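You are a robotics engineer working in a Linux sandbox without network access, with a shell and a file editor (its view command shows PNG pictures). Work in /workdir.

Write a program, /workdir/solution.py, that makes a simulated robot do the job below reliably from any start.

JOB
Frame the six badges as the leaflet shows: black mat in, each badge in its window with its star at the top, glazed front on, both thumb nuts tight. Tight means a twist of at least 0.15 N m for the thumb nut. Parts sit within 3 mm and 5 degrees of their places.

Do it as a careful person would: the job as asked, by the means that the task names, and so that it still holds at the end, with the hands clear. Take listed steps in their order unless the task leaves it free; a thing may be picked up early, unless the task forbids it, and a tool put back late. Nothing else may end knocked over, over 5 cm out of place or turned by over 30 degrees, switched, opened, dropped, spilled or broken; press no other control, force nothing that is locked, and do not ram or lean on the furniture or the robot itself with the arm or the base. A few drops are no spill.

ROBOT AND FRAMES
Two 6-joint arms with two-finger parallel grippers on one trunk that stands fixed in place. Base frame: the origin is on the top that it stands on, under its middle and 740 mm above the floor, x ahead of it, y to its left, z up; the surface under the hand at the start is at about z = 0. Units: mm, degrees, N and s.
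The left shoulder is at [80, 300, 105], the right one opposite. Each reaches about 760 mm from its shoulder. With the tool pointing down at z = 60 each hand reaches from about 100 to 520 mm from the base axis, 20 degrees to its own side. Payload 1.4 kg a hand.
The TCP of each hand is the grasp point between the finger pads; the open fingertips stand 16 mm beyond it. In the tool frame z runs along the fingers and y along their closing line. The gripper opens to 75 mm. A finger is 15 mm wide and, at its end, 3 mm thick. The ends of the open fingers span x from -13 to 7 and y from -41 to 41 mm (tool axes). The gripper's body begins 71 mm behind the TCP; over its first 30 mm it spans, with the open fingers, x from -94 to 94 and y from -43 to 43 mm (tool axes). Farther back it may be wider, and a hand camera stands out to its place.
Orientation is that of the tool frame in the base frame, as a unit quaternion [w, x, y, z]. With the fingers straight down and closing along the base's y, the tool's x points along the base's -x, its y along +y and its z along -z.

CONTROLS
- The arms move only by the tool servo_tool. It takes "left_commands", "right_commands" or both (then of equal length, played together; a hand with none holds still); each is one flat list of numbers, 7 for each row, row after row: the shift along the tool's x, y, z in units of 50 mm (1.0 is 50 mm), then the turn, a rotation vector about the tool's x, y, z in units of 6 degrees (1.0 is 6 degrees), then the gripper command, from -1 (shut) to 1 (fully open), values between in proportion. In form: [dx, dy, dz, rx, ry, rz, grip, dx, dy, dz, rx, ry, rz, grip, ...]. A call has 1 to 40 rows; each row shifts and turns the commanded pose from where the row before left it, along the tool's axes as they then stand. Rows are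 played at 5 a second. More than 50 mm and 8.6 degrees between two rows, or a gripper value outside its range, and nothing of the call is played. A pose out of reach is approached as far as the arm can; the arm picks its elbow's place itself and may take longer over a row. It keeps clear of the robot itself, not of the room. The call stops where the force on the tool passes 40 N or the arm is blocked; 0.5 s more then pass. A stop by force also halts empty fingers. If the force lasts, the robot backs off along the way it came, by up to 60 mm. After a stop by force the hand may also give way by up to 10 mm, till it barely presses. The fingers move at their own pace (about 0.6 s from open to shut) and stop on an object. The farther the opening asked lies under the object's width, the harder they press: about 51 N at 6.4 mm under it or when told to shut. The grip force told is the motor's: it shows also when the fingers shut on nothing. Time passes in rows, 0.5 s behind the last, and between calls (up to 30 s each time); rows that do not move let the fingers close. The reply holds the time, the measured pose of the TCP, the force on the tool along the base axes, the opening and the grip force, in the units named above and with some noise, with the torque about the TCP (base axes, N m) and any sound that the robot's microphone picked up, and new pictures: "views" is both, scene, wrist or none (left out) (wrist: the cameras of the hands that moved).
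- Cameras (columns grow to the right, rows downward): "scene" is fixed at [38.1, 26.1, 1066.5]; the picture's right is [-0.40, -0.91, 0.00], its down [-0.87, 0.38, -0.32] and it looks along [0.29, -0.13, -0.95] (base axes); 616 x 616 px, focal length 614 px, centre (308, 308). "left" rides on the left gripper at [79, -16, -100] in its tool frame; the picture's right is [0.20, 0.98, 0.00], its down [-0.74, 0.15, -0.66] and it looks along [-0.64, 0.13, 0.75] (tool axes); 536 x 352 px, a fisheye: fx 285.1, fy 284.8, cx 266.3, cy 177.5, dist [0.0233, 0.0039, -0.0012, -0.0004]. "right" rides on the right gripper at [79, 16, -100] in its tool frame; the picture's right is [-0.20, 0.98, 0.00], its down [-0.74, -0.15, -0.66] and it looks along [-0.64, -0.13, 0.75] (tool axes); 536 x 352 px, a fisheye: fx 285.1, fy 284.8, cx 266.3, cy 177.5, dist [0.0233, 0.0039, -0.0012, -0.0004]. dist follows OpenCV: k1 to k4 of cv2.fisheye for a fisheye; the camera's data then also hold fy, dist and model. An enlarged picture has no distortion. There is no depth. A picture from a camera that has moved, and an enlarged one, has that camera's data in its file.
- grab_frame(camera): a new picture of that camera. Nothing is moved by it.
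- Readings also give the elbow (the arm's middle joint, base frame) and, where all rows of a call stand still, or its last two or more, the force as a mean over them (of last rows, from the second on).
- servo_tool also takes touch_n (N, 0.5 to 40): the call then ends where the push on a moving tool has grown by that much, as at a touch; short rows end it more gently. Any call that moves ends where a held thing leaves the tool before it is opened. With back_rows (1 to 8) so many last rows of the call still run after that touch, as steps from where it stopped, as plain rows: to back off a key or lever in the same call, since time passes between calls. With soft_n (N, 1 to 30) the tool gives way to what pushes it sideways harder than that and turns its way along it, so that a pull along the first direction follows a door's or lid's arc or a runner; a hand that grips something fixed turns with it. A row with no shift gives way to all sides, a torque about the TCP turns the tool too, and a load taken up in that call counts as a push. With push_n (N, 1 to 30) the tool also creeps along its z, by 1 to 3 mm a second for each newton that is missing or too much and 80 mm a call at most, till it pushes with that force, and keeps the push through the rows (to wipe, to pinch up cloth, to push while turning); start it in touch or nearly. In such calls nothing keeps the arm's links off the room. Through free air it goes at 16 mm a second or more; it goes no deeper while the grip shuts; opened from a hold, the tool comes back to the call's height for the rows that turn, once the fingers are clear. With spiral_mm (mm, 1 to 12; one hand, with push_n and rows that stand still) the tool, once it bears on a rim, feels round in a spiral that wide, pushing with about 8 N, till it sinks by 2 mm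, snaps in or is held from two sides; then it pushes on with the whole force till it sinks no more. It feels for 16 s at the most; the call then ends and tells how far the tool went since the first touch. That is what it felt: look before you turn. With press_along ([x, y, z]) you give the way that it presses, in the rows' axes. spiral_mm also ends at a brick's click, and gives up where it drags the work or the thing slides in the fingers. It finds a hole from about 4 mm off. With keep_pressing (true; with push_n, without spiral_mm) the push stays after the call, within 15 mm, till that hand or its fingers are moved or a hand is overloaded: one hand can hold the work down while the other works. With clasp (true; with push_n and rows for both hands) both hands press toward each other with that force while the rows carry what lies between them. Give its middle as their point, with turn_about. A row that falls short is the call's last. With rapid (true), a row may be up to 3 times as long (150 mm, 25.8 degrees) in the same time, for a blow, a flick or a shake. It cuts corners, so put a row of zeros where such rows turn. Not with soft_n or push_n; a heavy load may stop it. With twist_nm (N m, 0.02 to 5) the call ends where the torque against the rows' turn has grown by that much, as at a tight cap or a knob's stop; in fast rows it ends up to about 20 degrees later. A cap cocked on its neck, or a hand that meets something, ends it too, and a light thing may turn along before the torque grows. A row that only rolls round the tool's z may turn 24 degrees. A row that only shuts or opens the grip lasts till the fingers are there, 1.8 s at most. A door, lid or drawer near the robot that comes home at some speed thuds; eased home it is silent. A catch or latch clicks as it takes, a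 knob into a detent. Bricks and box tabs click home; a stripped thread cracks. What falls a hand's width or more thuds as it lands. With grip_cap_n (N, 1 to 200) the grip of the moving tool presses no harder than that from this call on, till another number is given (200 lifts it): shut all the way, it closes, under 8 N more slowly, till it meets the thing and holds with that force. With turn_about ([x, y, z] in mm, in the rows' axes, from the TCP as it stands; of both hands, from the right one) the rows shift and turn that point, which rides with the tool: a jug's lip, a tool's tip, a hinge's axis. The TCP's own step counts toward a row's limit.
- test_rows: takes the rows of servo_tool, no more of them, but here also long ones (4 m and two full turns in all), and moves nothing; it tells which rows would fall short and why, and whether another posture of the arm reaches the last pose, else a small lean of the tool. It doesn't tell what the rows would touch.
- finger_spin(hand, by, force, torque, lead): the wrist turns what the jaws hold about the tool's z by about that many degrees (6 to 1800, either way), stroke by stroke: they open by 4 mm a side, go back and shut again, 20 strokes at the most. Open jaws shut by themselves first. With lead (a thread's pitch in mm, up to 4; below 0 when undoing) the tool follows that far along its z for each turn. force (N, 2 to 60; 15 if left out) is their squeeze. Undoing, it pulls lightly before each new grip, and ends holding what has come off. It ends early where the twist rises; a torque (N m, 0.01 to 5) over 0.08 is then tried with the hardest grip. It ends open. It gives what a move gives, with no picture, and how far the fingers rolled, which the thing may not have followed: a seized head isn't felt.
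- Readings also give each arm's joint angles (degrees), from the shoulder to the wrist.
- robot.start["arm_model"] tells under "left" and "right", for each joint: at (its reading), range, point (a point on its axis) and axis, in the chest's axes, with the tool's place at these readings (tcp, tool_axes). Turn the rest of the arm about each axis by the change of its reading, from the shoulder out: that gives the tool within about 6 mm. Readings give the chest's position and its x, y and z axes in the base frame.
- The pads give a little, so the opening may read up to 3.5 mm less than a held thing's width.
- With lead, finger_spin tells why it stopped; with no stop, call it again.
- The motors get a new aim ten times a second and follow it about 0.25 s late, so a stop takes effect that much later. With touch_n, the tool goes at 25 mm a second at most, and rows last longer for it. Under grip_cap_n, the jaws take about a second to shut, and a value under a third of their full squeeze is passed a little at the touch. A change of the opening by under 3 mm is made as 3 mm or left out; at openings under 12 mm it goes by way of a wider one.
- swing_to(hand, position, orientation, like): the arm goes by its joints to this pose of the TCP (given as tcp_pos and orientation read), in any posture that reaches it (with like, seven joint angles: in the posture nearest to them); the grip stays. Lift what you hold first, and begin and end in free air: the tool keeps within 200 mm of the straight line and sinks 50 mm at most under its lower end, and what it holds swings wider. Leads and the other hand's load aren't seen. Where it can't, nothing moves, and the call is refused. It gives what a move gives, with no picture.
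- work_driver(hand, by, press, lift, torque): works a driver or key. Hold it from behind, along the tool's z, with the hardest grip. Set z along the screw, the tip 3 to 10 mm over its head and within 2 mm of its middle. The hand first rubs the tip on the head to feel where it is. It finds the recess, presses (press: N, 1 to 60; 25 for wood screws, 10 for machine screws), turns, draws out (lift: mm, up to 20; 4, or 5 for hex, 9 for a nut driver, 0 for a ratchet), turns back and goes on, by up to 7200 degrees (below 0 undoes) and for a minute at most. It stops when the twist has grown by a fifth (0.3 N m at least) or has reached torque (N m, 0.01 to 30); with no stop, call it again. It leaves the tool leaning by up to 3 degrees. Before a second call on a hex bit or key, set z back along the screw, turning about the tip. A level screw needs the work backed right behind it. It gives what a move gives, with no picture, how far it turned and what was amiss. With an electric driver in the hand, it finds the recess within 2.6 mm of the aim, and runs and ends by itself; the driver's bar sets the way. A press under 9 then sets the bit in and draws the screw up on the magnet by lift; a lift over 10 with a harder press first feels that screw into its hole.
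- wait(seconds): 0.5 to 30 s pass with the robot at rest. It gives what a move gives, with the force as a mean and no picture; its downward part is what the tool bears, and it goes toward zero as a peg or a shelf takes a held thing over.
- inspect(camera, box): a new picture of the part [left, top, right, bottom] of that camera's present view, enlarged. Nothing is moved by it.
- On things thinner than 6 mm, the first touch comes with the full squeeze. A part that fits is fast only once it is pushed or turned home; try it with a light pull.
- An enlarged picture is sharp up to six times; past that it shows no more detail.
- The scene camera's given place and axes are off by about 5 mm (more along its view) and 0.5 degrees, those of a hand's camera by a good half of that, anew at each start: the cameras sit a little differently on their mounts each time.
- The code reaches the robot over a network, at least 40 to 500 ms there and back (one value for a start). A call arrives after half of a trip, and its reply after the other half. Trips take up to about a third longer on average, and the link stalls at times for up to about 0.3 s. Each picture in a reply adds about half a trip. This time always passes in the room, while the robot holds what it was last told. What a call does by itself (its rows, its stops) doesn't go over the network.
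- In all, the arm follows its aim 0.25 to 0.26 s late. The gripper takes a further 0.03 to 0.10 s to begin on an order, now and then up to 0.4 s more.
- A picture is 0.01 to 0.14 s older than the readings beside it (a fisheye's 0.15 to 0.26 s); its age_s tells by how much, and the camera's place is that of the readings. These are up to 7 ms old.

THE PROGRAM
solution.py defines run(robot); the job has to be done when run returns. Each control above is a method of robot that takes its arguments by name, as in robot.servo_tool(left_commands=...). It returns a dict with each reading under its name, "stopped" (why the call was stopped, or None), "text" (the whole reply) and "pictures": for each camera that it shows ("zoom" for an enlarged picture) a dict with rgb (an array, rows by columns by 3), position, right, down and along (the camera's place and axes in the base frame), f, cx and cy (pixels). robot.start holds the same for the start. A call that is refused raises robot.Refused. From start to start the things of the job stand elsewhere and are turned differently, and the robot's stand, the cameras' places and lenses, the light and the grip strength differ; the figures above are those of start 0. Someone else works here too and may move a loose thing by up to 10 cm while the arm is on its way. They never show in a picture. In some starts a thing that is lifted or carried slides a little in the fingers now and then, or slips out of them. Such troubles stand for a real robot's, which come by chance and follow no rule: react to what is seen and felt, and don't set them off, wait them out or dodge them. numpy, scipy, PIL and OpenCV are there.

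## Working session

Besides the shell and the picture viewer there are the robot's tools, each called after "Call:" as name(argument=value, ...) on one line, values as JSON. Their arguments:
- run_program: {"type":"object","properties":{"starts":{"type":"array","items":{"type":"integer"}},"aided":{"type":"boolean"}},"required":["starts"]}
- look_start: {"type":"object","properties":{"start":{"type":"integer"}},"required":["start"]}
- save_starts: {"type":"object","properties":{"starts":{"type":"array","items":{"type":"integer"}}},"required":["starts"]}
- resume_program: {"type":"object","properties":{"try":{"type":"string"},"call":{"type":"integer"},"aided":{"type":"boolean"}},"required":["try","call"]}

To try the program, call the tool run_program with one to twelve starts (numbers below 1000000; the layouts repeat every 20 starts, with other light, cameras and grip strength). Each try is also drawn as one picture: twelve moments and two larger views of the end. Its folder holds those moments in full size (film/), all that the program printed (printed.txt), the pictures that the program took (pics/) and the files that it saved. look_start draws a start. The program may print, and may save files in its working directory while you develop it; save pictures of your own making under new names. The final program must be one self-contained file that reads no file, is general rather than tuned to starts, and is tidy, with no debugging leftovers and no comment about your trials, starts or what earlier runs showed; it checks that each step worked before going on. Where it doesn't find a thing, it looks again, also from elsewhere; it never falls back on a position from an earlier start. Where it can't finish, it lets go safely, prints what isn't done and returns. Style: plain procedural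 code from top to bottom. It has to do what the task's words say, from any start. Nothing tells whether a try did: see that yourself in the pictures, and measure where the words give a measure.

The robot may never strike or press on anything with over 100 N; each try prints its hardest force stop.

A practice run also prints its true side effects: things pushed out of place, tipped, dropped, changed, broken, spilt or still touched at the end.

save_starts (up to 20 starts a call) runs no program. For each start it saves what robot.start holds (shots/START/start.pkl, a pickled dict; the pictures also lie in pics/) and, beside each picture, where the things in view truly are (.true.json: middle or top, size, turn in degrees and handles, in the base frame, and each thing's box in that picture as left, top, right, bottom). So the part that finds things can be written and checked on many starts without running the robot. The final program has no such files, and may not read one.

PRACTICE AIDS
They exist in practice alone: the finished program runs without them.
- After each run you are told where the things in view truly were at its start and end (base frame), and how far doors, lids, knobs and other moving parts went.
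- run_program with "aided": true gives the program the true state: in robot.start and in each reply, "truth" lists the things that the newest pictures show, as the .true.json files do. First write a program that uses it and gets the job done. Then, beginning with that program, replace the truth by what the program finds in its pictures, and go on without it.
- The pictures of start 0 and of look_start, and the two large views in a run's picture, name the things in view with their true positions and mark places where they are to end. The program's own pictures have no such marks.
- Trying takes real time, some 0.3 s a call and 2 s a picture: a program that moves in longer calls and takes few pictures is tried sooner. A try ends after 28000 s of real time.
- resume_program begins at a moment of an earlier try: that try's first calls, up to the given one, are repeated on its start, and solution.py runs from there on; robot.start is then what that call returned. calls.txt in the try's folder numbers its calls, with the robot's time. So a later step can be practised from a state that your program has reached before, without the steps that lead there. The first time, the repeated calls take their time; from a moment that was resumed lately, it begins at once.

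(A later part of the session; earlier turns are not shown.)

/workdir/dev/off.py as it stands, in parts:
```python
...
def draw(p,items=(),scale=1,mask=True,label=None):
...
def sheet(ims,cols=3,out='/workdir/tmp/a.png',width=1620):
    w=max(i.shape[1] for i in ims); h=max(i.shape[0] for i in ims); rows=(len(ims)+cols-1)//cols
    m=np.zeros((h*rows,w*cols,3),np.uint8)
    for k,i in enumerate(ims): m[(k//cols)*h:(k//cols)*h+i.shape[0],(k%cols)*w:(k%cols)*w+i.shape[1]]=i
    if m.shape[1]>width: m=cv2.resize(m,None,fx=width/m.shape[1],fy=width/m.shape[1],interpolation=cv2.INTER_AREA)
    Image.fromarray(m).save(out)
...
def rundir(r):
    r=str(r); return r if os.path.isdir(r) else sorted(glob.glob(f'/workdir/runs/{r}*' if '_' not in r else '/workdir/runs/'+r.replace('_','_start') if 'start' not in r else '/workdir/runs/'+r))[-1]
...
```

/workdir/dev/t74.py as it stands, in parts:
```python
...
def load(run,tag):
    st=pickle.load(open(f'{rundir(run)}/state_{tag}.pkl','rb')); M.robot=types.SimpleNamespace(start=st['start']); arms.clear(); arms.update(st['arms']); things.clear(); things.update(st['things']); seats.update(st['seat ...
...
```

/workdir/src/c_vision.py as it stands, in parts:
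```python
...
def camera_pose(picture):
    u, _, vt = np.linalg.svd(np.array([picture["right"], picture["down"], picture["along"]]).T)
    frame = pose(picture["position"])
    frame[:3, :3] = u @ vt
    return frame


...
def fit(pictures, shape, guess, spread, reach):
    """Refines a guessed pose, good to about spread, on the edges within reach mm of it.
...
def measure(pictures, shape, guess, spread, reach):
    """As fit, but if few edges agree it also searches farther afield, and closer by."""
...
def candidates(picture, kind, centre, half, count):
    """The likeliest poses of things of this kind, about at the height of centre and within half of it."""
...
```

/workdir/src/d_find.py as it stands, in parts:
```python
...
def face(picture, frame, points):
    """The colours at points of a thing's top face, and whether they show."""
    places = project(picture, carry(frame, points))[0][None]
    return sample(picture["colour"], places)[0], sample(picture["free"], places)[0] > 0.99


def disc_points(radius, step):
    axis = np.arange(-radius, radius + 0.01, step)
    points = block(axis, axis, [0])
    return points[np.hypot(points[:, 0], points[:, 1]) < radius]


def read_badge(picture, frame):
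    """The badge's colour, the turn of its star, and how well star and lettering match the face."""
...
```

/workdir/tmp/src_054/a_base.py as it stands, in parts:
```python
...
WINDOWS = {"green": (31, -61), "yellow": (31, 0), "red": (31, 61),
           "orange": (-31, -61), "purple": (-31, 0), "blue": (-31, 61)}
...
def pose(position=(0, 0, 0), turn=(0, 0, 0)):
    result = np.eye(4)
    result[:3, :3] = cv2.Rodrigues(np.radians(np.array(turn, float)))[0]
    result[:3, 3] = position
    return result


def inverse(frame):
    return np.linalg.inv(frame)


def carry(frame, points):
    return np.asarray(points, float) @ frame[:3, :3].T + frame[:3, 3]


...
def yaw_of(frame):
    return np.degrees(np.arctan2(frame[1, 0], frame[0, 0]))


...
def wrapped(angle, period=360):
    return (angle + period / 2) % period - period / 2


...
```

```bash
cd /workdir; cmp solution.py tmp/final_057.py && echo same; ls runs/057_start228 | head; ls runs/057_start228/pics | wc -l; head -c 1500 runs/057_start228/calls.txt; cat dev/off.py dev/mont.py
```

```text
same
calls.txt
film
film.png
pics
printed.txt
solution.py
442
1 2.4 s servo_tool
2 4.7 s servo_tool
3 6.9 s servo_tool
4 9.1 s servo_tool
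5 11.3 s servo_tool
6 13.6 s servo_tool
7 15.8 s servo_tool
8 18.0 s servo_tool
9 19.0 s servo_tool
10 21.5 s servo_tool
11 23.9 s servo_tool
12 26.1 s servo_tool
13 28.3 s servo_tool
14 30.6 s servo_tool
15 32.8 s servo_tool
16 35.0 s servo_tool
17 37.3 s servo_tool
18 38.3 s servo_tool
19 38.4 s inspect
20 43.7 s servo_tool
21 43.8 s inspect
22 46.3 s servo_tool
23 46.4 s inspect
24 46.6 s inspect
25 51.2 s servo_tool
26 51.3 s inspect
27 51.5 s inspect
28 59.5 s servo_tool
29 59.6 s inspect
30 65.1 s servo_tool
31 65.2 s inspect
32 68.3 s servo_tool
33 68.5 s inspect
34 73.7 s servo_tool
35 78.6 s servo_tool
36 78.7 s inspect
37 78.9 s inspect
38 84.1 s servo_tool
39 84.4 s inspect
40 84.6 s inspect
41 92.9 s servo_tool
42 93.0 s inspect
43 98.2 s servo_tool
44 98.3 s inspect
45 101.4 s servo_tool
46 101.5 s inspect
47 107.5 s servo_tool
48 107.6 s inspect
49 112.2 s servo_tool
50 112.3 s inspect
51 114.3 s servo_tool
52 118.3 s servo_tool
53 118.5 s inspect
54 122.1 s servo_tool
55 124.7 s servo_tool
56 124.8 s inspect
57 127.0 s servo_tool
58 129.0 s servo_tool
59 130.6 s servo_tool
60 134.7 s servo_tool
61 137.3 s servo_tool
62 139.8 s servo_tool
63 139.9 s inspect
64 142.6 s servo_tool
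65 142.7 s inspect
66 145.3 s servo_tool
67 147.3 s servo_tool
68 149.2 s servo_tool
69 150.6 s servo_tool
70 152.5 s servo_tool
71 152.6 s inspect
72 157.8 s servo_tool
73 157.9 s inspect
74 160.2 s servo_tool
7"offline helpers: loads the program's parts"
import sys,os,glob,pickle,types,json,time
import numpy as np, cv2
from PIL import Image
np.set_printoptions(linewidth=200,suppress=True,precision=2)
M=types.ModuleType('M')
for f in sorted(glob.glob('/workdir/src/[a-z]_*.py')): exec(compile(open(f).read(),f,'exec'),M.__dict__)
globals().update({k:v for k,v in M.__dict__.items() if not k.startswith('__') and k!='robot'})
def fake(start):
    M.robot=types.SimpleNamespace(start=pickle.load(open(f'/workdir/shots/{start%20}/start.pkl','rb')))
    for h in('left','right'): M.set_up_arm(h)
def oldlog(run):
    "pictures of the early experiments"
    out={}; fake(int(run.split('start')[1]))
    for e in pickle.load(open(run+'/log.pkl','rb')):
        p=dict(e['pic']); p['rgb']=np.array(Image.open(f"{run}/{e['name']}.png").convert('RGB'))
        if 'dist' in p: continue
        p['pose']=camera_pose(p); p['free']=np.pad(np.ones(np.array(p['rgb'].shape[:2])-8,np.float32),4)
        p['colour']=cv2.GaussianBlur(p['rgb'].astype(np.float32),(0,0),.7); p['cam']=h=e['cam']
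        if h!='scene':
            p['gap']=e['read'][h+'_finger_gap']; p['tool']=p['pose']@inverse(arms[h]['mount']); cover(p,p['tool'],gripper_solids(p['gap']))
            p['joints']=unchain(h,p['tool'],np.array(e['read'][h+'_joint angles'])[JOINTS])
        out[e['name']]=p
    return out
def draw(p,items=(),scale=1,mask=True,label=None):
    im=cv2.resize(p['rgb'],None,fx=scale,fy=scale,interpolation=cv2.INTER_CUBIC)
    if mask:
        m=cv2.resize(p['free'],None,fx=scale,fy=scale,interpolation=cv2.INTER_NEAREST).astype(np.uint8)
        im[cv2.morphologyEx(m,cv2.MORPH_GRADIENT,np.ones((2,2),np.uint8))>0]=(0,255,255)
    for it in items:
        shape,T=it[:2]; col=it[2] if len(it)>2 else (0,255,0)
        e=outline(shape,carry(inverse(T),p['pose'][:3,3])); u,d=project(p,carry(T,e[:,:3]))
        for a in (u+.5)*scale-.5:
            if np.abs(a).max()<1e4: cv2.circle(im,(int(round(a[0])),int(round(a[1]))),1,col,-1)
    if label: cv2.putText(im,label,(4,16),0,.5,(0,0,0),3); cv2.putText(im,label,(4,16),0,.5,(255,255,255),1)
    return im
def sheet(ims,cols=3,out='/workdir/tmp/a.png',width=1620):
    w=max(i.shape[1] for i in ims); h=max(i.shape[0] for i in ims); rows=(len(ims)+cols-1)//cols
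    m=np.zeros((h*rows,w*cols,3),np.uint8)
    for k,i in enumerate(ims): m[(k//cols)*h:(k//cols)*h+i.shape[0],(k%cols)*w:(k%cols)*w+i.shape[1]]=i
    if m.shape[1]>width: m=cv2.resize(m,None,fx=width/m.shape[1],fy=width/m.shape[1],interpolation=cv2.INTER_AREA)
    Image.fromarray(m).save(out)
def six(T): return np.r_[T[:3,3],difference(T,levelled(T))[3:5],yaw_of(T)]
def bundle(views,shape,model,x0,reach=1.0):
    "views: (picture, pose); model(x, eye) -> edges. Fits the shape's parameters with all poses free."
    x=np.array(x0,float); Ts=[T for _,T in views]
    for it in range(4):
        A=[];b=[];res=[]
        for i,(p,_) in enumerate(views):
            T=Ts[i]; eye=carry(inverse(T),p['pose'][:3,3]); e=model(x,eye)
            pl,n,sh,c=find_edges(p,marking(p['colour'],shape),carry(T,e[:,:3]),e[:,3:]@T[:3,:3].T,reach if it<2 else reach/2); ok=sh&(c>.1)
            f=lambda d,x:((project(p,carry(moved(T,d[:3],d[3:]),model(x,eye)[ok,:3]))[0]-pl[ok])*n[ok]).sum(1)
            d=least_squares(lambda d:np.r_[f(d,x),d*.05],np.zeros(6),loss='cauchy',f_scale=.4).x; r=f(d,x); w=1/np.sqrt(1+(r/.4)**2)
            Jd=np.array([(f(d+k*1e-3,x)-r)/1e-3 for k in np.eye(6)]).T*w[:,None]; Jx=np.array([(f(d,x+k*1e-3)-r)/1e-3 for k in np.eye(len(x))]).T*w[:,None]
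            Jx=Jx-Jd@np.linalg.solve(Jd.T@Jd+.0025*np.eye(6),Jd.T@Jx); A.append(Jx); b.append(r*w); res.append(r); Ts[i]=moved(T,d[:3],d[3:])
        A=np.vstack(A); b=np.concatenate(b); H=A.T@A+1e-2*np.eye(len(x)); x=x-np.linalg.solve(H,A.T@b)
        print(x,'+-',np.sqrt(np.diag(np.linalg.inv(H)))*.5,'med res',np.median(np.abs(np.concatenate(res))).round(3))
    return x,Ts
def rundir(r):
    r=str(r); return r if os.path.isdir(r) else sorted(glob.glob(f'/workdir/runs/{r}*' if '_' not in r else '/workdir/runs/'+r.replace('_','_start') if 'start' not in r else '/workdir/runs/'+r))[-1]
def pic(r,i):
    d=rundir(r); p=pickle.load(open(f'{d}/p{i:03d}.pkl','rb')); p['rgb']=np.array(Image.open(f'{d}/p{i:03d}.png').convert('RGB'))
    p['free']=np.pad(np.ones(np.array(p['rgb'].shape[:2])-8,np.float32),4); p['colour']=cv2.GaussianBlur(p['rgb'].astype(np.float32),(0,0),.7)
    seats.update(p.get('seats',{}))
    if p['arm']: cover(p,p['tool'],gripper_solids(p['arm']['gap']))
    return p
def fits(r):
    out=[]
    with open(rundir(r)+'/fits.pkl','rb') as f:
        while True:
            try: out.append(pickle.load(f))
            except EOFError: return out
def fitpics(r,F):
    P=[pic(r,i) for i in F['ids']]
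    for p,m in zip(P,F['free'] or []): p['free']=np.unpackbits(m).reshape(p['free'].shape).astype(np.float32)
    return P
import sys,glob,os
from PIL import Image
def last(): return sorted(glob.glob('/workdir/runs/*'),key=lambda p:int(os.path.basename(p).split('_')[0]))[-1]
if __name__=='__main__':
    cols=int(sys.argv[1]); fs=[]
    for a in sys.argv[2:]:
        fs+= [a] if os.path.exists(a) else sorted(glob.glob(last()+'/'+a+'.png')) or sorted(glob.glob(a))
    ims=[Image.open(f) for f in fs]
    w=max(i.width for i in ims); h=max(i.height for i in ims)
    rows=(len(ims)+cols-1)//cols
    m=Image.new('RGB',(w*cols,h*rows))
    for k,i in enumerate(ims): m.paste(i,((k%cols)*w,(k//cols)*h))
    if m.width>1700: m=m.resize((1700,int(m.height*1700/m.width)),Image.LANCZOS)
    m.save('/workdir/tmp/a.png'); print(len(ims),[i.size for i in ims][:8])
```

View /workdir/runs/057_start228/film.png

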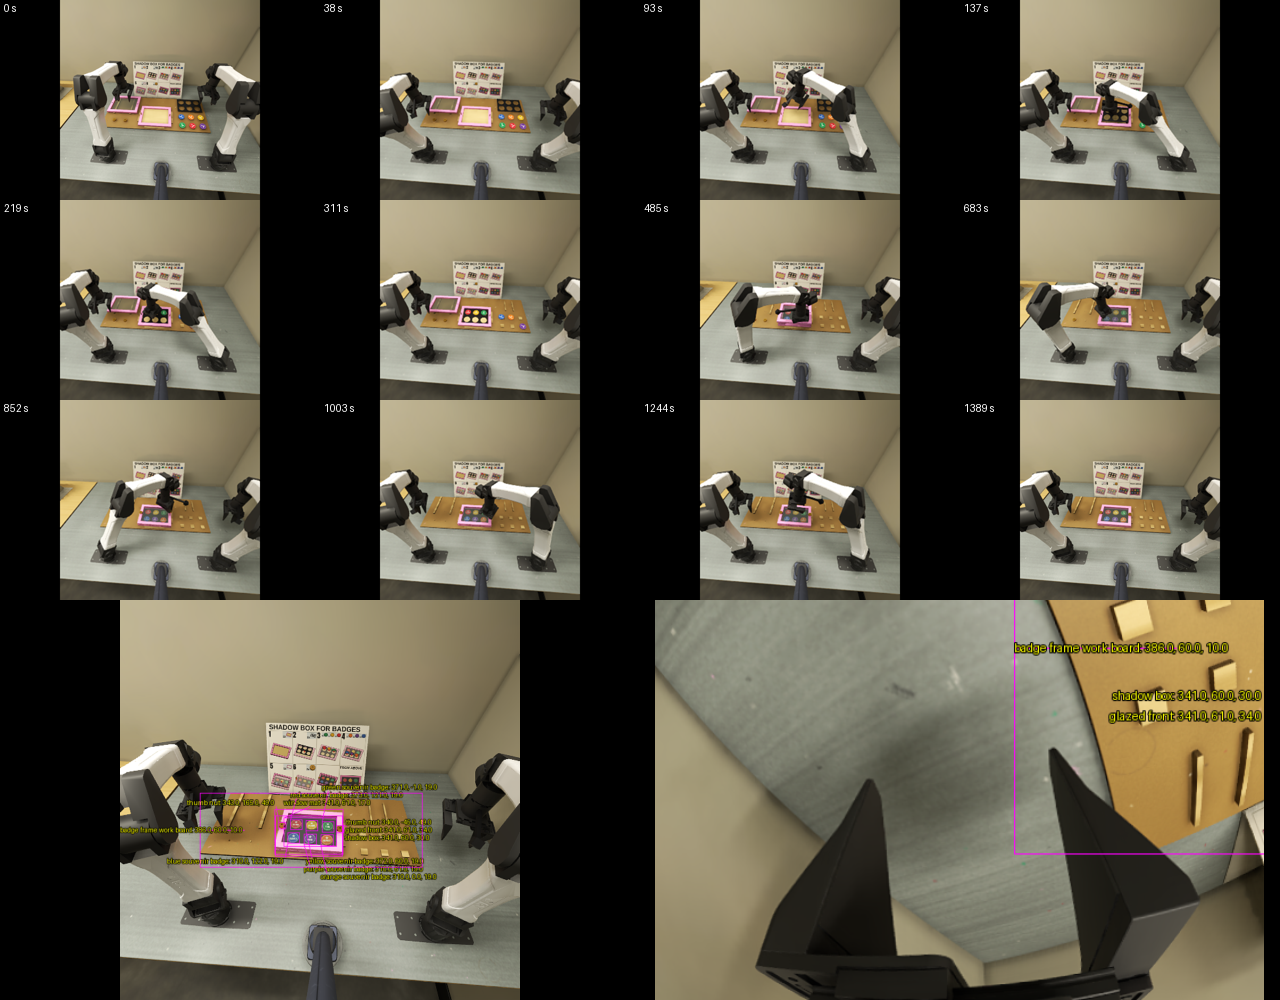

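```bash
cd /workdir; ls runs/057_start228/pics | sed -n '1,6p;200,230p' | tr '\n' ' '; echo; cat runs/057_start228/pics/$(ls runs/057_start228/pics | grep json | sed -n 110p); echo; awk '{printf "%s:%s%s ", $1, $2, ($4=="inspect"?"i":"")}' runs/057_start228/calls.txt | cut -c 2000-7000; cat dev/hooks.py dev/x2.py
```

```text
000_left.json 000_left.png 000_right.json 000_right.png 000_scene.json 000_scene.png 403_zoom.png 410_zoom.json 410_zoom.png 411_zoom.json 411_zoom.png 421_zoom.json 421_zoom.png 422_zoom.json 422_zoom.png 424_zoom.json 424_zoom.png 427_zoom.json 427_zoom.png 430_zoom.json 430_zoom.png 433_zoom.json 433_zoom.png 436_zoom.json 436_zoom.png 438_zoom.json 438_zoom.png 446_zoom.json 446_zoom.png 447_zoom.json 447_zoom.png 451_zoom.json 451_zoom.png 452_zoom.json 452_zoom.png 458_zoom.json 458_zoom.png 
{"position": [235.9, 300.6, 147.9], "right": [-0.6685, 0.7437, -0.0092], "down": [0.572, 0.5219, 0.6328], "along": [0.4755, 0.4177, -0.7743], "f": 1716.3, "cx": 237.9, "cy": 587.1, "age_s": 0.233}
:434.5 212:439.7 213:439.9i 214:440.1i 215:440.3i 216:440.6i 217:440.9i 218:441.1i 219:441.4i 220:446.8 221:446.9i 222:451.0 223:451.1i 224:454.5 225:458.5 226:458.6i 227:462.4 228:465.0 229:465.1i 230:467.6 231:469.2 232:471.1 233:474.7 234:477.1 235:479.5 236:479.6i 237:482.3 238:484.7 239:487.1 240:489.6 241:489.6i 242:492.1 243:492.2i 244:494.6 245:495.8 246:497.9 247:499.7 248:501.1 249:503.2 250:503.3i 251:505.1 252:511.1 253:511.3i 254:511.5i 255:516.0 256:516.1i 257:517.5 258:519.6 259:519.7i 260:521.5 261:523.3 262:523.6i 263:526.5 264:526.6i 265:528.9 266:530.8 267:532.4 268:537.2 269:539.8 270:539.9i 271:540.1i 272:543.0 273:543.2i 274:543.5i 275:544.6 276:545.8 277:547.7 278:548.9 279:550.3 280:550.4i 281:550.8i 282:553.3 283:555.7 284:557.5 285:564.4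 286:565.8 287:573.9 288:574.0i 289:574.3i 290:577.0 291:579.6 292:581.8 293:588.7 294:589.9 295:597.5 296:597.7i 297:597.9i 298:600.6 299:603.3 300:605.4 301:612.3 302:613.5 303:621.2 304:621.3i 305:621.7i 306:624.4 307:627.0 308:628.9 309:635.7 310:636.9 311:644.8 312:644.9i 313:645.1i 314:647.8 315:650.5 316:652.6 317:659.5 318:660.7 319:668.3 320:668.4i 321:668.7i 322:671.4 323:674.0 324:676.4 325:683.2 326:684.4 327:692.1 328:692.2i 329:692.5i 330:695.2 331:697.8 332:699.4 333:706.3 334:707.5 335:715.4 336:715.5i 337:715.8i 338:718.5 339:721.1 340:723.4 341:730.3 342:731.5 343:739.4 344:739.5i 345:739.7i 346:742.5 347:745.1 348:747.2 349:754.1 350:755.3 351:763.2 352:763.3i 353:763.5i 354:766.3 355:768.9 356:770.7 357:776.8 358:778.0 359:784.5 360:784.6i 361:784.8i 362:787.5 363:790.2 364:792.3 365:793.5 366:794.7 367:795.7 368:800.5 369:807.4 370:807.5i 371:807.7i 372:815.1 373:815.2i 374:816.7 375:818.3 376:818.4i 377:820.5 378:822.4 379:822.5i 380:825.5 381:828.0 382:828.0i 383:830.6 384:833.0 385:833.1i 386:835.6 387:835.7i 388:837.9 389:839.9 390:841.7 391:846.6 392:849.2 393:851.6 394:851.8i 395:852.0i 396:855.0 397:857.8 398:860.6 399:860.8i 400:861.0i 401:863.7 402:866.5 403:869.4 404:872.2 405:875.0 406:875.1i 407:875.3i 408:878.3 409:881.2 410:883.8 411:886.6 412:889.5 413:892.4 414:892.5i 415:892.7i 416:895.6 417:895.7i 418:895.9i 419:897.1 420:898.1 421:899.9 422:904.6 423:911.9 424:912.0i 425:912.2i 426:914.9 427:917.1 428:923.9 429:925.1 430:933.0 431:933.1i 432:933.3i 433:936.1 434:938.7 435:941.1 436:947.7 437:948.9 438:956.6 439:956.7i 440:956.9i 441:959.6 442:962.3 443:964.4 444:971.0 445:972.3 446:980.2 447:980.3i 448:980.5i 449:983.2 450:985.8 451:987.6 452:994.3 453:995.5 454:1003.2 455:1003.3i 456:1003.5i 457:1006.2 458:1008.4 459:1015.2 460:1016.4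 461:1024.3 462:1024.5i 463:1024.6i 464:1027.3 465:1030.0 466:1032.1 467:1038.8 468:1040.0 469:1047.9 470:1048.0i 471:1048.2i 472:1050.9 473:1053.6 474:1055.7 475:1062.5 476:1063.8 477:1071.9 478:1072.0i 479:1072.2i 480:1074.9 481:1077.5 482:1079.4 483:1086.1 484:1087.3 485:1095.2 486:1095.3i 487:1095.6i 488:1098.3 489:1100.9 490:1103.2 491:1110.1 492:1111.3 493:1119.2 494:1119.3i 495:1119.5i 496:1122.5 497:1125.1 498:1127.2 499:1134.6 500:1135.9 501:1143.7 502:1143.8i 503:1144.0i 504:1146.8 505:1149.4 506:1151.8 507:1154.2 508:1155.5 509:1156.7 510:1158.1 511:1165.2 512:1170.8 513:1170.9i 514:1171.4i 515:1171.7i 516:1172.0i 517:1172.3i 518:1172.7i 519:1172.9i 520:1174.3 521:1180.0 522:1184.5 523:1184.6i 524:1185.0i 525:1186.8 526:1191.3 527:1195.1 528:1195.2i 529:1197.2 530:1200.0 531:1200.1i 532:1200.6i 533:1200.8i 534:1201.1i 535:1201.4i 536:1201.9i 537:1202.2i 538:1203.4 539:1208.6 540:1213.1 541:1213.2i 542:1213.6i 543:1215.4 544:1219.8 545:1223.5 546:1223.6i 547:1225.6 548:1228.5 549:1228.6i 550:1229.0i 551:1229.2i 552:1229.5i 553:1229.8i 554:1230.0i 555:1230.3i 556:1231.5 557:1237.0 558:1241.4 559:1241.5i 560:1241.9i 561:1243.7 562:1248.2 563:1251.8 564:1251.9i 565:1253.9 566:1256.7 567:1256.8i 568:1257.2i 569:1257.5i 570:1257.7i 571:1258.0i 572:1258.2i 573:1258.5i 574:1259.6 575:1264.9 576:1269.4 577:1269.5i 578:1269.9i 579:1271.6 580:1276.1 581:1279.8 582:1279.9i 583:1281.9 584:1284.7 585:1284.8i 586:1285.2i 587:1285.5i 588:1285.7i 589:1286.0i 590:1286.2i 591:1286.5i 592:1287.6 593:1292.8 594:1297.3 595:1297.4i 596:1297.8i 597:1299.5 598:1304.0 599:1307.6 600:1307.7i 601:1309.6 602:1312.5 603:1312.7i 604:1313.0i 605:1313.2i 606:1313.5i 607:1313.7i 608:1314.0i 609:1314.2i 610:1315.4 611:1320.7 612:1325.2 613:1325.3i 614:1325.6i 615:1327.3 616:1331.8 617:1335.4 618:1335.5i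 619:1337.4 620:1340.2 621:1340.4i 622:1340.7i 623:1340.9i 624:1341.2i 625:1341.4i 626:1341.7i 627:1341.9i 628:1343.0 629:1348.3 630:1352.8 631:1352.9i 632:1353.3i 633:1355.0 634:1359.5 635:1363.2 636:1363.2i 637:1365.2 638:1368.1 639:1368.2i 640:1368.6i 641:1368.8i 642:1369.1i 643:1369.3i 644:1369.6i 645:1369.9i 646:1371.0 647:1376.3 648:1380.7 649:1380.8i 650:1381.2i 651:1383.0 652:1384.0 653:1388.5 


# ======== development hooks ========
import pickle as _pk, time as _time, os as _os, copy as _copy, types as _types, traceback as _tb
from PIL import Image as _Image
np.set_printoptions(linewidth=220, suppress=True, precision=2)
_D = dict(n=0, calls=0, t0=_time.time(), clock=0, log=open('log.txt', 'w'), depth=0)
def six(T): return np.r_[T[:3, 3], difference(T, levelled(T))[3:5], yaw_of(T)]
def say(*a): print(f"[{_D['calls']:3d} {_D['clock']:4.0f}s]", *a, file=_D['log'], flush=True)
def _wrap_robot(real):
    w = _types.SimpleNamespace(start=real.start, Refused=real.Refused)
    def mk(name):
        def f(**k):
            _D['calls'] += 1
            r = getattr(real, name)(**k)
            _D['clock'] = r.get('clock', _D['clock'])
            if name != 'inspect': _D['last'] = r
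            odd = [l for l in r['text'].split('\n') if l.strip() and not l.startswith(('left_', 'right_', 'chest', 'clock', 'head')) and 'joints allow' not in l]
            if name not in ('inspect', 'grab_frame') and odd:
                say('!!', name, {a: b for a, b in k.items() if 'commands' not in a}, '|', ' / '.join(odd)[:260], 'gaps', r.get('left_finger_gap'), r.get('right_finger_gap'))
            return r
        return f
    for n in ('servo_tool', 'inspect', 'grab_frame', 'wait', 'finger_spin', 'test_rows', 'swing_to'): setattr(w, n, mk(n))
    return w
_look = look
def look(camera, points):
    p = _look(camera, points); _D['n'] += 1; p['id'] = _D['n']
    _Image.fromarray(p['rgb']).save(f"p{_D['n']:03d}.png")
    meta = {k: v for k, v in p.items() if k not in ('rgb', 'colour', 'free')}
    meta.update(cam=camera, things=dict(things), seats=dict(seats), arm=dict(arms[camera]) if camera in arms else None, tool=tool(camera) if camera in arms else None)
    _pk.dump(meta, open(f"p{_D['n']:03d}.pkl", 'wb')); return p
_fit = fit
def fit(pictures, shape, guess, spread, reach, *a, **k):
    T, q = _fit(pictures, shape, guess, spread, reach, *a, **k)
    with open('fits.pkl', 'ab') as f: _pk.dump(dict(ids=[p['id'] for p in pictures], shape=shape, guess=guess, spread=spread, reach=reach, T=T, q=q, free=[np.packbits(p['free'] > .5) for p in pictures] if q > .4 or reach < 12 and shape not in ('ring', 'nut') else None), f)
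    if shape != 'ring' and not (shape == 'nut' and spread[5] == 15 and q < .75) and (q > .4 or reach < 12 and shape != 'nut') and not (shape == 'badge' and reach < 1): say('  fit', [p['id'] for p in pictures], shape, six(T), 'd', difference(T, guess), f'q {q:.2f}')
    return T, q
def _trace(name):
    f = globals().get(name)
    if f is None: return
    def g(*a, **k):
        short = lambda v: six(v) if isinstance(v, np.ndarray) and v.shape == (4, 4) else '..' if isinstance(v, (list, dict)) or callable(v) else v
        if name in _BEFORE: say('>', name, *map(short, a))
        try: r = f(*a, **k)
        except RuntimeError as e:
            if not hasattr(e, 'told'): e.told = 1; say('XX', name, e)
            raise
        except Exception as e:
            if not hasattr(e, 'told'): e.told = 1; say('XXX', name, _tb.format_exc()[-900:])
            raise
        if name == 'spot': say('  spot', a[0]['id'], a[1], r, six(things[a[1]]) if r else '')
        elif name in _AFTER: say(' ', name, *map(short, a), '->', *(map(short, r) if isinstance(r, tuple) else [short(r)]))
        return r
    g.tag = name; globals()[name] = g
_BEFORE = ['start_nut', 'find_box_again', 'survey_badges', 'search', 'calibrate', 'pick_up', 'put_mat', 'put_badge', 'put_front', 'put_nut', 'relay', 'set_down', 'lower', 'unwind']
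_AFTER = ['settle', 'adjust', 'choose_grasp', 'misplacement', 'spot']
for _n in set(_BEFORE + _AFTER): _trace(_n)
_follow = follow
def follow(hand, path, **k):
    r = _follow(hand, path, **k); e = np.linalg.norm(difference(tool(hand, path[-1]), tool(hand))[:3])
    if e > 12: say('  LAG', hand, round(e), path[-1] - arms[hand]['joints'], 'at', arms[hand]['joints'])
    return r
def force(hand): return np.array(_D['last'][hand + '_ft_force'])
_sink = sink
def sink(hand, height, *a, **k):
    s = tool(hand); r = _sink(hand, height, *a, **k)
    say('  sink', hand, f'{s[2,3]:.1f}->{height:.1f}', 'err', difference(tool(hand), raised(s, height - s[2, 3])), 'F', force(hand)); return r
_set_gap = set_gap
def set_gap(hand, gap, *a, **k):
    r = _set_gap(hand, gap, *a, **k); say('  gap', hand, gap, '->', arms[hand]['gap'], r[hand + '_gripper_force']); return r
def checkpoint(tag):
    _pk.dump(dict(arms=arms, things=things, seats=seats, start={k: v for k, v in robot.start.items() if k != 'truth'}, calls=_D['calls']), open(f'state_{tag}.pkl', 'wb')); say('== checkpoint', tag, 'real', round(_time.time() - _D['t0']))
def restore(real, tag, run_=None):
    "after resume_program: takes the state of the try named in /workdir/tmp/resume.txt"
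    global robot
    st = _pk.load(open(f"/workdir/runs/{run_ or open('/workdir/tmp/resume.txt').read().strip()}/state_{tag}.pkl", 'rb'))
    robot = _wrap_robot(real); robot.start = st['start']; arms.update(st['arms']); [a.setdefault('friction', FRICTION) for a in arms.values()]; things.update(st["things"]); seats.update(st.get("seats", {})); _D['calls'] = st['calls']
    take_readings(robot.wait(seconds=0.5))
def begin(real):
    global robot
    robot = _wrap_robot(real)
    for h in SIDE: set_up_arm(h)
_run, _persist = run, persist
def persist(step, *a):
    r = _persist(step, *a); tag = (a[0] if a else getattr(step,'tag',step.__name__)).replace(' ', '_'); say('STEP', tag, r); checkpoint(tag); return r
_stroke = stroke
def stroke(hand):
    r = _stroke(hand); say('  stroke', hand, r); return r
_watch_nut = watch_nut
def watch_nut(hand, name):
    r = _watch_nut(hand, name); say('  watch_nut', r, 'F', force(hand)); return r
_find_stud = find_stud
def find_stud(hand, name):
    r = _find_stud(hand, name); say('  find_stud', r); return r
_search = search
def search(name):
    try: return _search(name)
    except RuntimeError as e:
        if 'nowhere' in str(e): checkpoint('lost')
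        raise
_free_hands = free_hands
def free_hands():
    _D['mishaps'] = _D.get('mishaps', 0) + 1; checkpoint(f"mishap{_D['mishaps']}"); return _free_hands()
def run(real):
    try: _run(_wrap_robot(real))
    except Exception: print(_tb.format_exc()[-600:])
```

```bash
cd /workdir; cat > dev/t91.py <<'EOF'
"badge yaws (relative to the grid of their centres) in the wide pictures of a plain run: t91.py RUN first last"
import sys; sys.path.insert(0,'/workdir/dev')
from off import *
def plain(run,n):
    f=f'{rundir(run)}/pics/{n:03d}_zoom'
    p=json.load(open(f+'.json')); p['rgb']=np.array(Image.open(f+'.png').convert('RGB'))
    p['pose']=camera_pose(p); p['free']=np.pad(np.ones(np.array(p['rgb'].shape[:2])-8,np.float32),4)
    p['colour']=cv2.GaussianBlur(p['rgb'].astype(np.float32),(0,0),.7); return p
def numbers(run): return sorted(int(os.path.basename(f)[:3]) for f in glob.glob(rundir(run)+'/pics/*_zoom.png'))
def yaws(p,centre):
    found=[]
    for h in (23,):
        for g in candidates(p,'badge',np.r_[centre,h],110,8):
            T,s=fit([p],'ring',g,(20,20,12,3,3,6),3)
            if s<.45: continue
            name,turn,m=read_badge(p,T)
            if m<.35: continue
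            T,s=fit([p],'badge',T@pose(turn=(0,0,turn)),(4,4,3,3,3,6),.8)
            found.append(T)
    if len(found)<3: return None
    # common frame: mean of the badges' rotations, refined on the grid of centres
    R=Rotation.from_matrix([T[:3,:3] for T in found]).mean().as_matrix()
    F=np.eye(4); F[:3,:3]=R; F[:3,3]=found[0][:3,3]
    P=np.array([carry(inverse(F),T[:3,3])[:2] for T in found])
    cell=np.round(P/[62,61]); cell-=cell.min(0)
    if cell[:,0].max()!=1 or cell[:,1].max()!=2: return None
    G=cell*[62,61]-[31,61]; a=P-P.mean(0); b=G-G.mean(0)
    rot=np.degrees(np.arctan2((b[:,0]*a[:,1]-b[:,1]*a[:,0]).sum(),(a*b).sum()))
    names={v:k for k,v in WINDOWS.items()}
    return {names[tuple(int(x) for x in g)]:round(float(wrapped(yaw_of(inverse(F)@T)-rot)),1) for g,T in zip(G,found)}
if __name__=='__main__':
    run=sys.argv[1]; lo,hi=int(sys.argv[2]),int(sys.argv[3]); centre=[float(v) for v in sys.argv[4].split(',')]
    for n in numbers(run):
        if lo<=n<=hi:
            p=plain(run,n)
            if p['f']>900: continue
            y=yaws(p,centre)
            if y: print(n,round(p['f']),' '.join(f'{k[:3]} {y[k]:5.1f}' if k in y else ' '*9 for k in WINDOWS),flush=True)
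EOF
time python3 dev/t91.py 057_228 205 525 342,60
```

```text
253 498 gre   0.3 yel  -0.6 red   0.3 ora  -0.4 pur  -0.3 blu  -0.5
277 396 gre   0.0 yel  -0.6 red   0.2           pur  -0.4 blu  -0.4
283 395 gre   0.2 yel  -0.8 red   0.3           pur  -0.3 blu  -0.3
285 394 gre   0.4 yel  -0.8 red   0.3           pur  -0.3 blu  -0.4
292 501 gre  -0.1 yel  -1.0 red   0.3 ora  -0.5 pur  -0.5 blu  -0.4
421 335           yel   8.3 red   2.2 ora  -0.1                    
real	0m15.336s
user	0m23.737s
sys	0m1.091s
```

```bash
cd /workdir; python3 - <<'EOF'
import sys; sys.path.insert(0,'dev')
from t91 import *
ns=numbers('057_228'); calls=[int(l.split()[0]) for l in open(rundir('057_228')+'/calls.txt') if 'inspect' in l]
print(len(ns),len(calls))
print([(n,c) for n,c in zip(ns,calls) if 250<=n<=520])
ims=[draw(plain('057_228',n),mask=False,label=f'{n}/{c}') for n,c in zip(ns,calls) if 283<=n<=372 ]
sheet([cv2.resize(i,(400,int(400*i.shape[0]/i.shape[1])))[:400] for i in ims],6,width=1800)
EOF
```

```text
218 218
[(253, 213), (254, 214), (255, 215), (256, 216), (257, 217), (258, 218), (259, 219), (261, 221), (263, 223), (267, 226), (270, 229), (277, 236), (283, 241), (285, 243), (292, 250), (296, 253), (297, 254), (299, 256), (302, 259), (305, 262), (307, 264), (314, 270), (315, 271), (317, 273), (318, 274), (324, 280), (325, 281), (333, 288), (334, 289), (341, 296), (342, 297), (350, 304), (351, 305), (359, 312), (360, 313), (367, 320), (368, 321), (376, 328), (377, 329), (384, 336), (385, 337), (393, 344), (394, 345), (402, 352), (403, 353), (410, 360), (411, 361), (421, 370), (422, 371), (424, 373), (427, 376), (430, 379), (433, 382), (436, 385), (438, 387), (446, 394), (447, 395), (451, 399), (452, 400), (458, 406), (459, 407), (466, 414), (467, 415), (469, 417), (470, 418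), (477, 424), (478, 425), (484, 431), (485, 432), (493, 439), (494, 440), (501, 447), (502, 448), (510, 455), (511, 456), (517, 462), (518, 463)]
```

View /workdir/tmp/a.png

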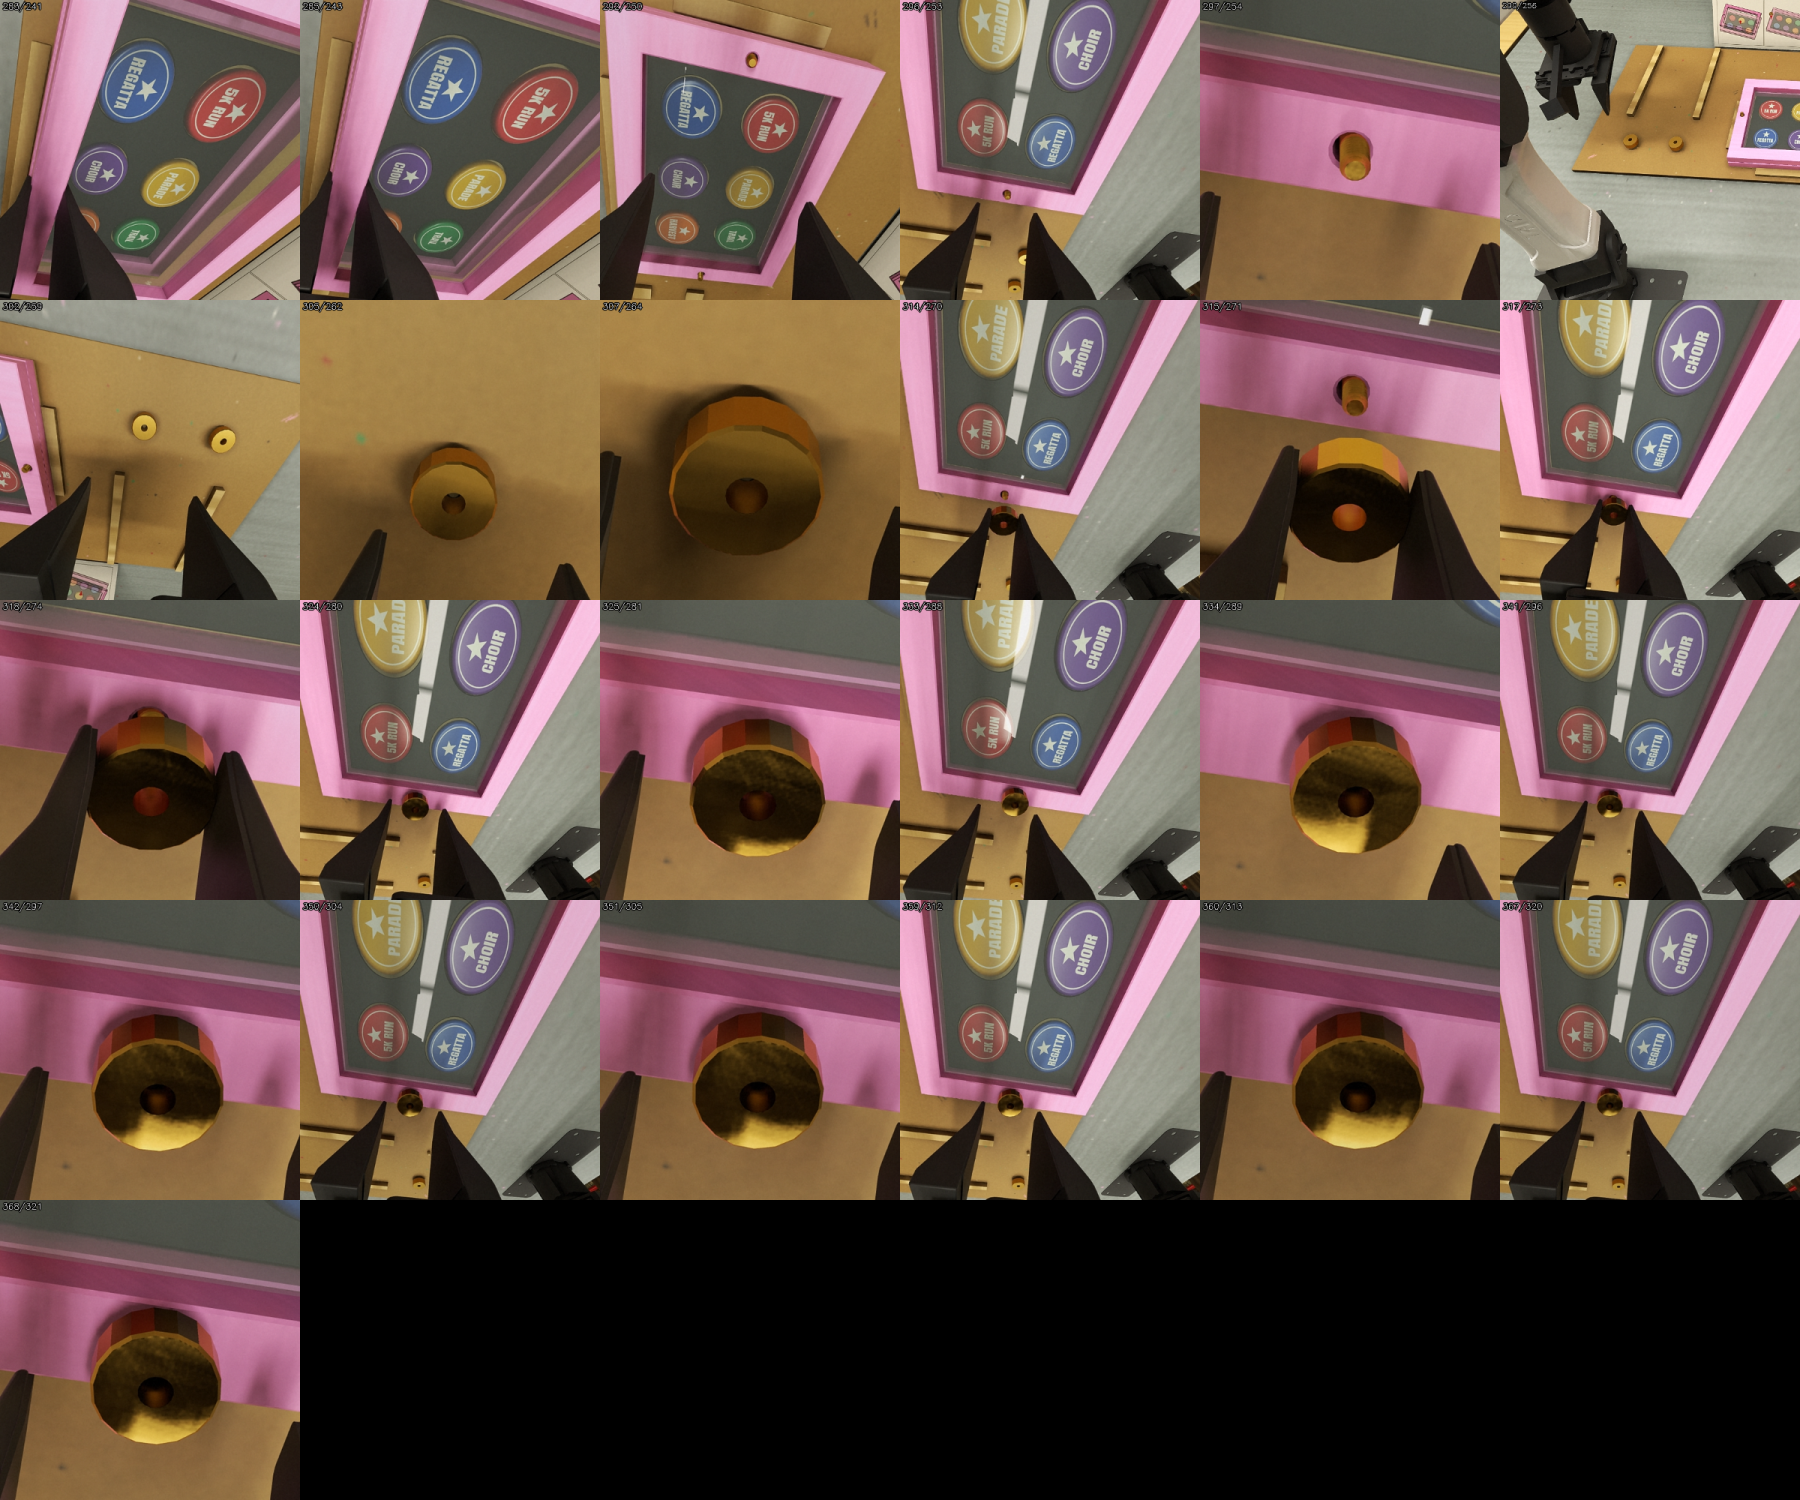

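```bash
cd /workdir; cat > dev/t92.py <<'EOF'
"badge yaws against the front in the wide pictures of a plain run: t92.py RUN x,y first last"
import sys; sys.path.insert(0,'/workdir/dev')
from t91 import *
def front_in(p,centre):
    best=(None,0)
    for g in candidates(p,'front',np.r_[centre,42],60,1)+[pose((*centre,42))]:
        T,s=measure([p],'front',pose(g[:3,3],(0,0,wrapped(yaw_of(g),180))),(30,30,15,4,4,6),12)
        if s>best[1]: best=T,s
    return best
def badge_yaws(p,F):
    out={}
    for k,(x,y) in WINDOWS.items():
        g=F@pose((x,y,-15-13+8))
        if face(p,g,disc_points(16,2))[1].mean()<.6: continue
        T,s=measure([p],'ring',g,(4,4,2,.5,.5,6),4); _,turn,m=read_badge(p,T)
        if min(s,m)<.35: continue
        T,s=fit([p],'badge',T@pose(turn=(0,0,turn)),(4,4,2,.5,.5,6),.8)
        out[k]=float(wrapped(yaw_of(inverse(F)@T)))
    return out
if __name__=='__main__':
    run=sys.argv[1]; centre=[float(v) for v in sys.argv[2].split(',')]; lo,hi=int(sys.argv[3]),int(sys.argv[4])
    calls=[int(l.split()[0]) for l in open(rundir(run)+'/calls.txt') if 'inspect' in l]
    for n,c in zip(numbers(run),calls):
        if lo<=c<=hi:
            p=plain(run,n)
            if p['f']>700 or p['position'][2]>500: continue
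            F,s=front_in(p,centre)
            if s<.6: continue
            y=badge_yaws(p,F)
            print(n,c,f'q {s:.2f}',' '.join(f'{k[:3]} {y[k]:5.1f}' if k in y else ' '*9 for k in WINDOWS),flush=True)
EOF
time python3 dev/t92.py 057_228 342,60 250 515
```

```text
292 250 q 0.90 gre  -0.5 yel  -1.0 red   0.3 ora  -0.8 pur  -0.4 blu  -0.5
296 253 q 1.00           yel  -0.7 red   0.2           pur  -0.4 blu  -0.4
302 259 q 0.91                                                            
314 270 q 1.00           yel  -0.7 red   0.3           pur  -0.3 blu  -0.4
317 273 q 0.97           yel  -0.7 red   0.3           pur  -0.3 blu  -0.4
324 280 q 0.94           yel   4.5 red   2.0           pur  -0.3 blu  -0.7
333 288 q 0.97           yel   4.4 red   2.0           pur  -0.2 blu  -0.7
341 296 q 0.96           yel   4.6 red   2.0           pur  -0.3 blu  -0.7
350 304 q 0.96           yel   4.5 red   2.0           pur  -0.3 blu  -0.7
359 312 q 0.97           yel   4.6 red   2.0           pur  -0.3 blu  -0.7
367 320 q 0.95           yel   4.6 red   2.0           pur  -0.3 blu  -0.7
376 328 q 0.95           yel   4.6 red   2.0           pur  -0.3 blu  -0.7
384 336 q 0.95           yel   4.6 red   2.0           pur  -0.3 blu  -0.7
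393 344 q 0.95           yel   4.5 red   2.1           pur  -0.2 blu  -0.6
402 352 q 0.96           yel   4.6 red   2.0           pur  -0.3 blu  -0.7
410 360 q 0.93           yel   4.6 red   2.0           pur  -0.3 blu  -0.7
421 370 q 0.72           yel   5.2 red   3.1 ora  -0.3                    
446 394 q 0.69           yel   4.7 red   2.7 ora  -0.1                    
458 406 q 0.61           yel   7.0 red   2.7                              
466 414 q 0.61           yel   7.1 red   2.5                              
477 424 q 0.68           yel   6.8 red   2.7 ora   4.0 pur   1.0 blu  -0.5
484 431 q 0.67           yel   7.2 red   2.8 ora   3.2 pur  -0.4 blu   0.7
493 439 q 0.69           yel   7.2 red   2.7 ora   3.8                    
501 447 q 0.66           yel   7.3 red   2.8 ora   3.4                    
510 455 q 0.68           yel   7.2 red   2.4 ora   3.4                    
517 462 q 0.66           yel   7.2 red   2.9 ora   3.6                    
525 470 q 0.67           yel   7.3 red   2.8 ora   3.4                    
534 478 q 0.66           yel   7.2 red   2.6 ora   3.2                    
542 486 q 0.65           yel   7.1 red   2.6 ora   3.6           blu  -0.9
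551 494 q 0.63           yel   7.5 red   2.7 ora   3.5                    
559 502 q 0.69           yel   7.2 red   2.8 ora   3.7           blu  -1.5
570 513 q 0.87 gre  -2.6 yel   6.3 red   1.5 ora   3.0 pur   0.2 blu   0.9
real	0m49.842s
user	1m1.080s
sys	0m0.454s
```

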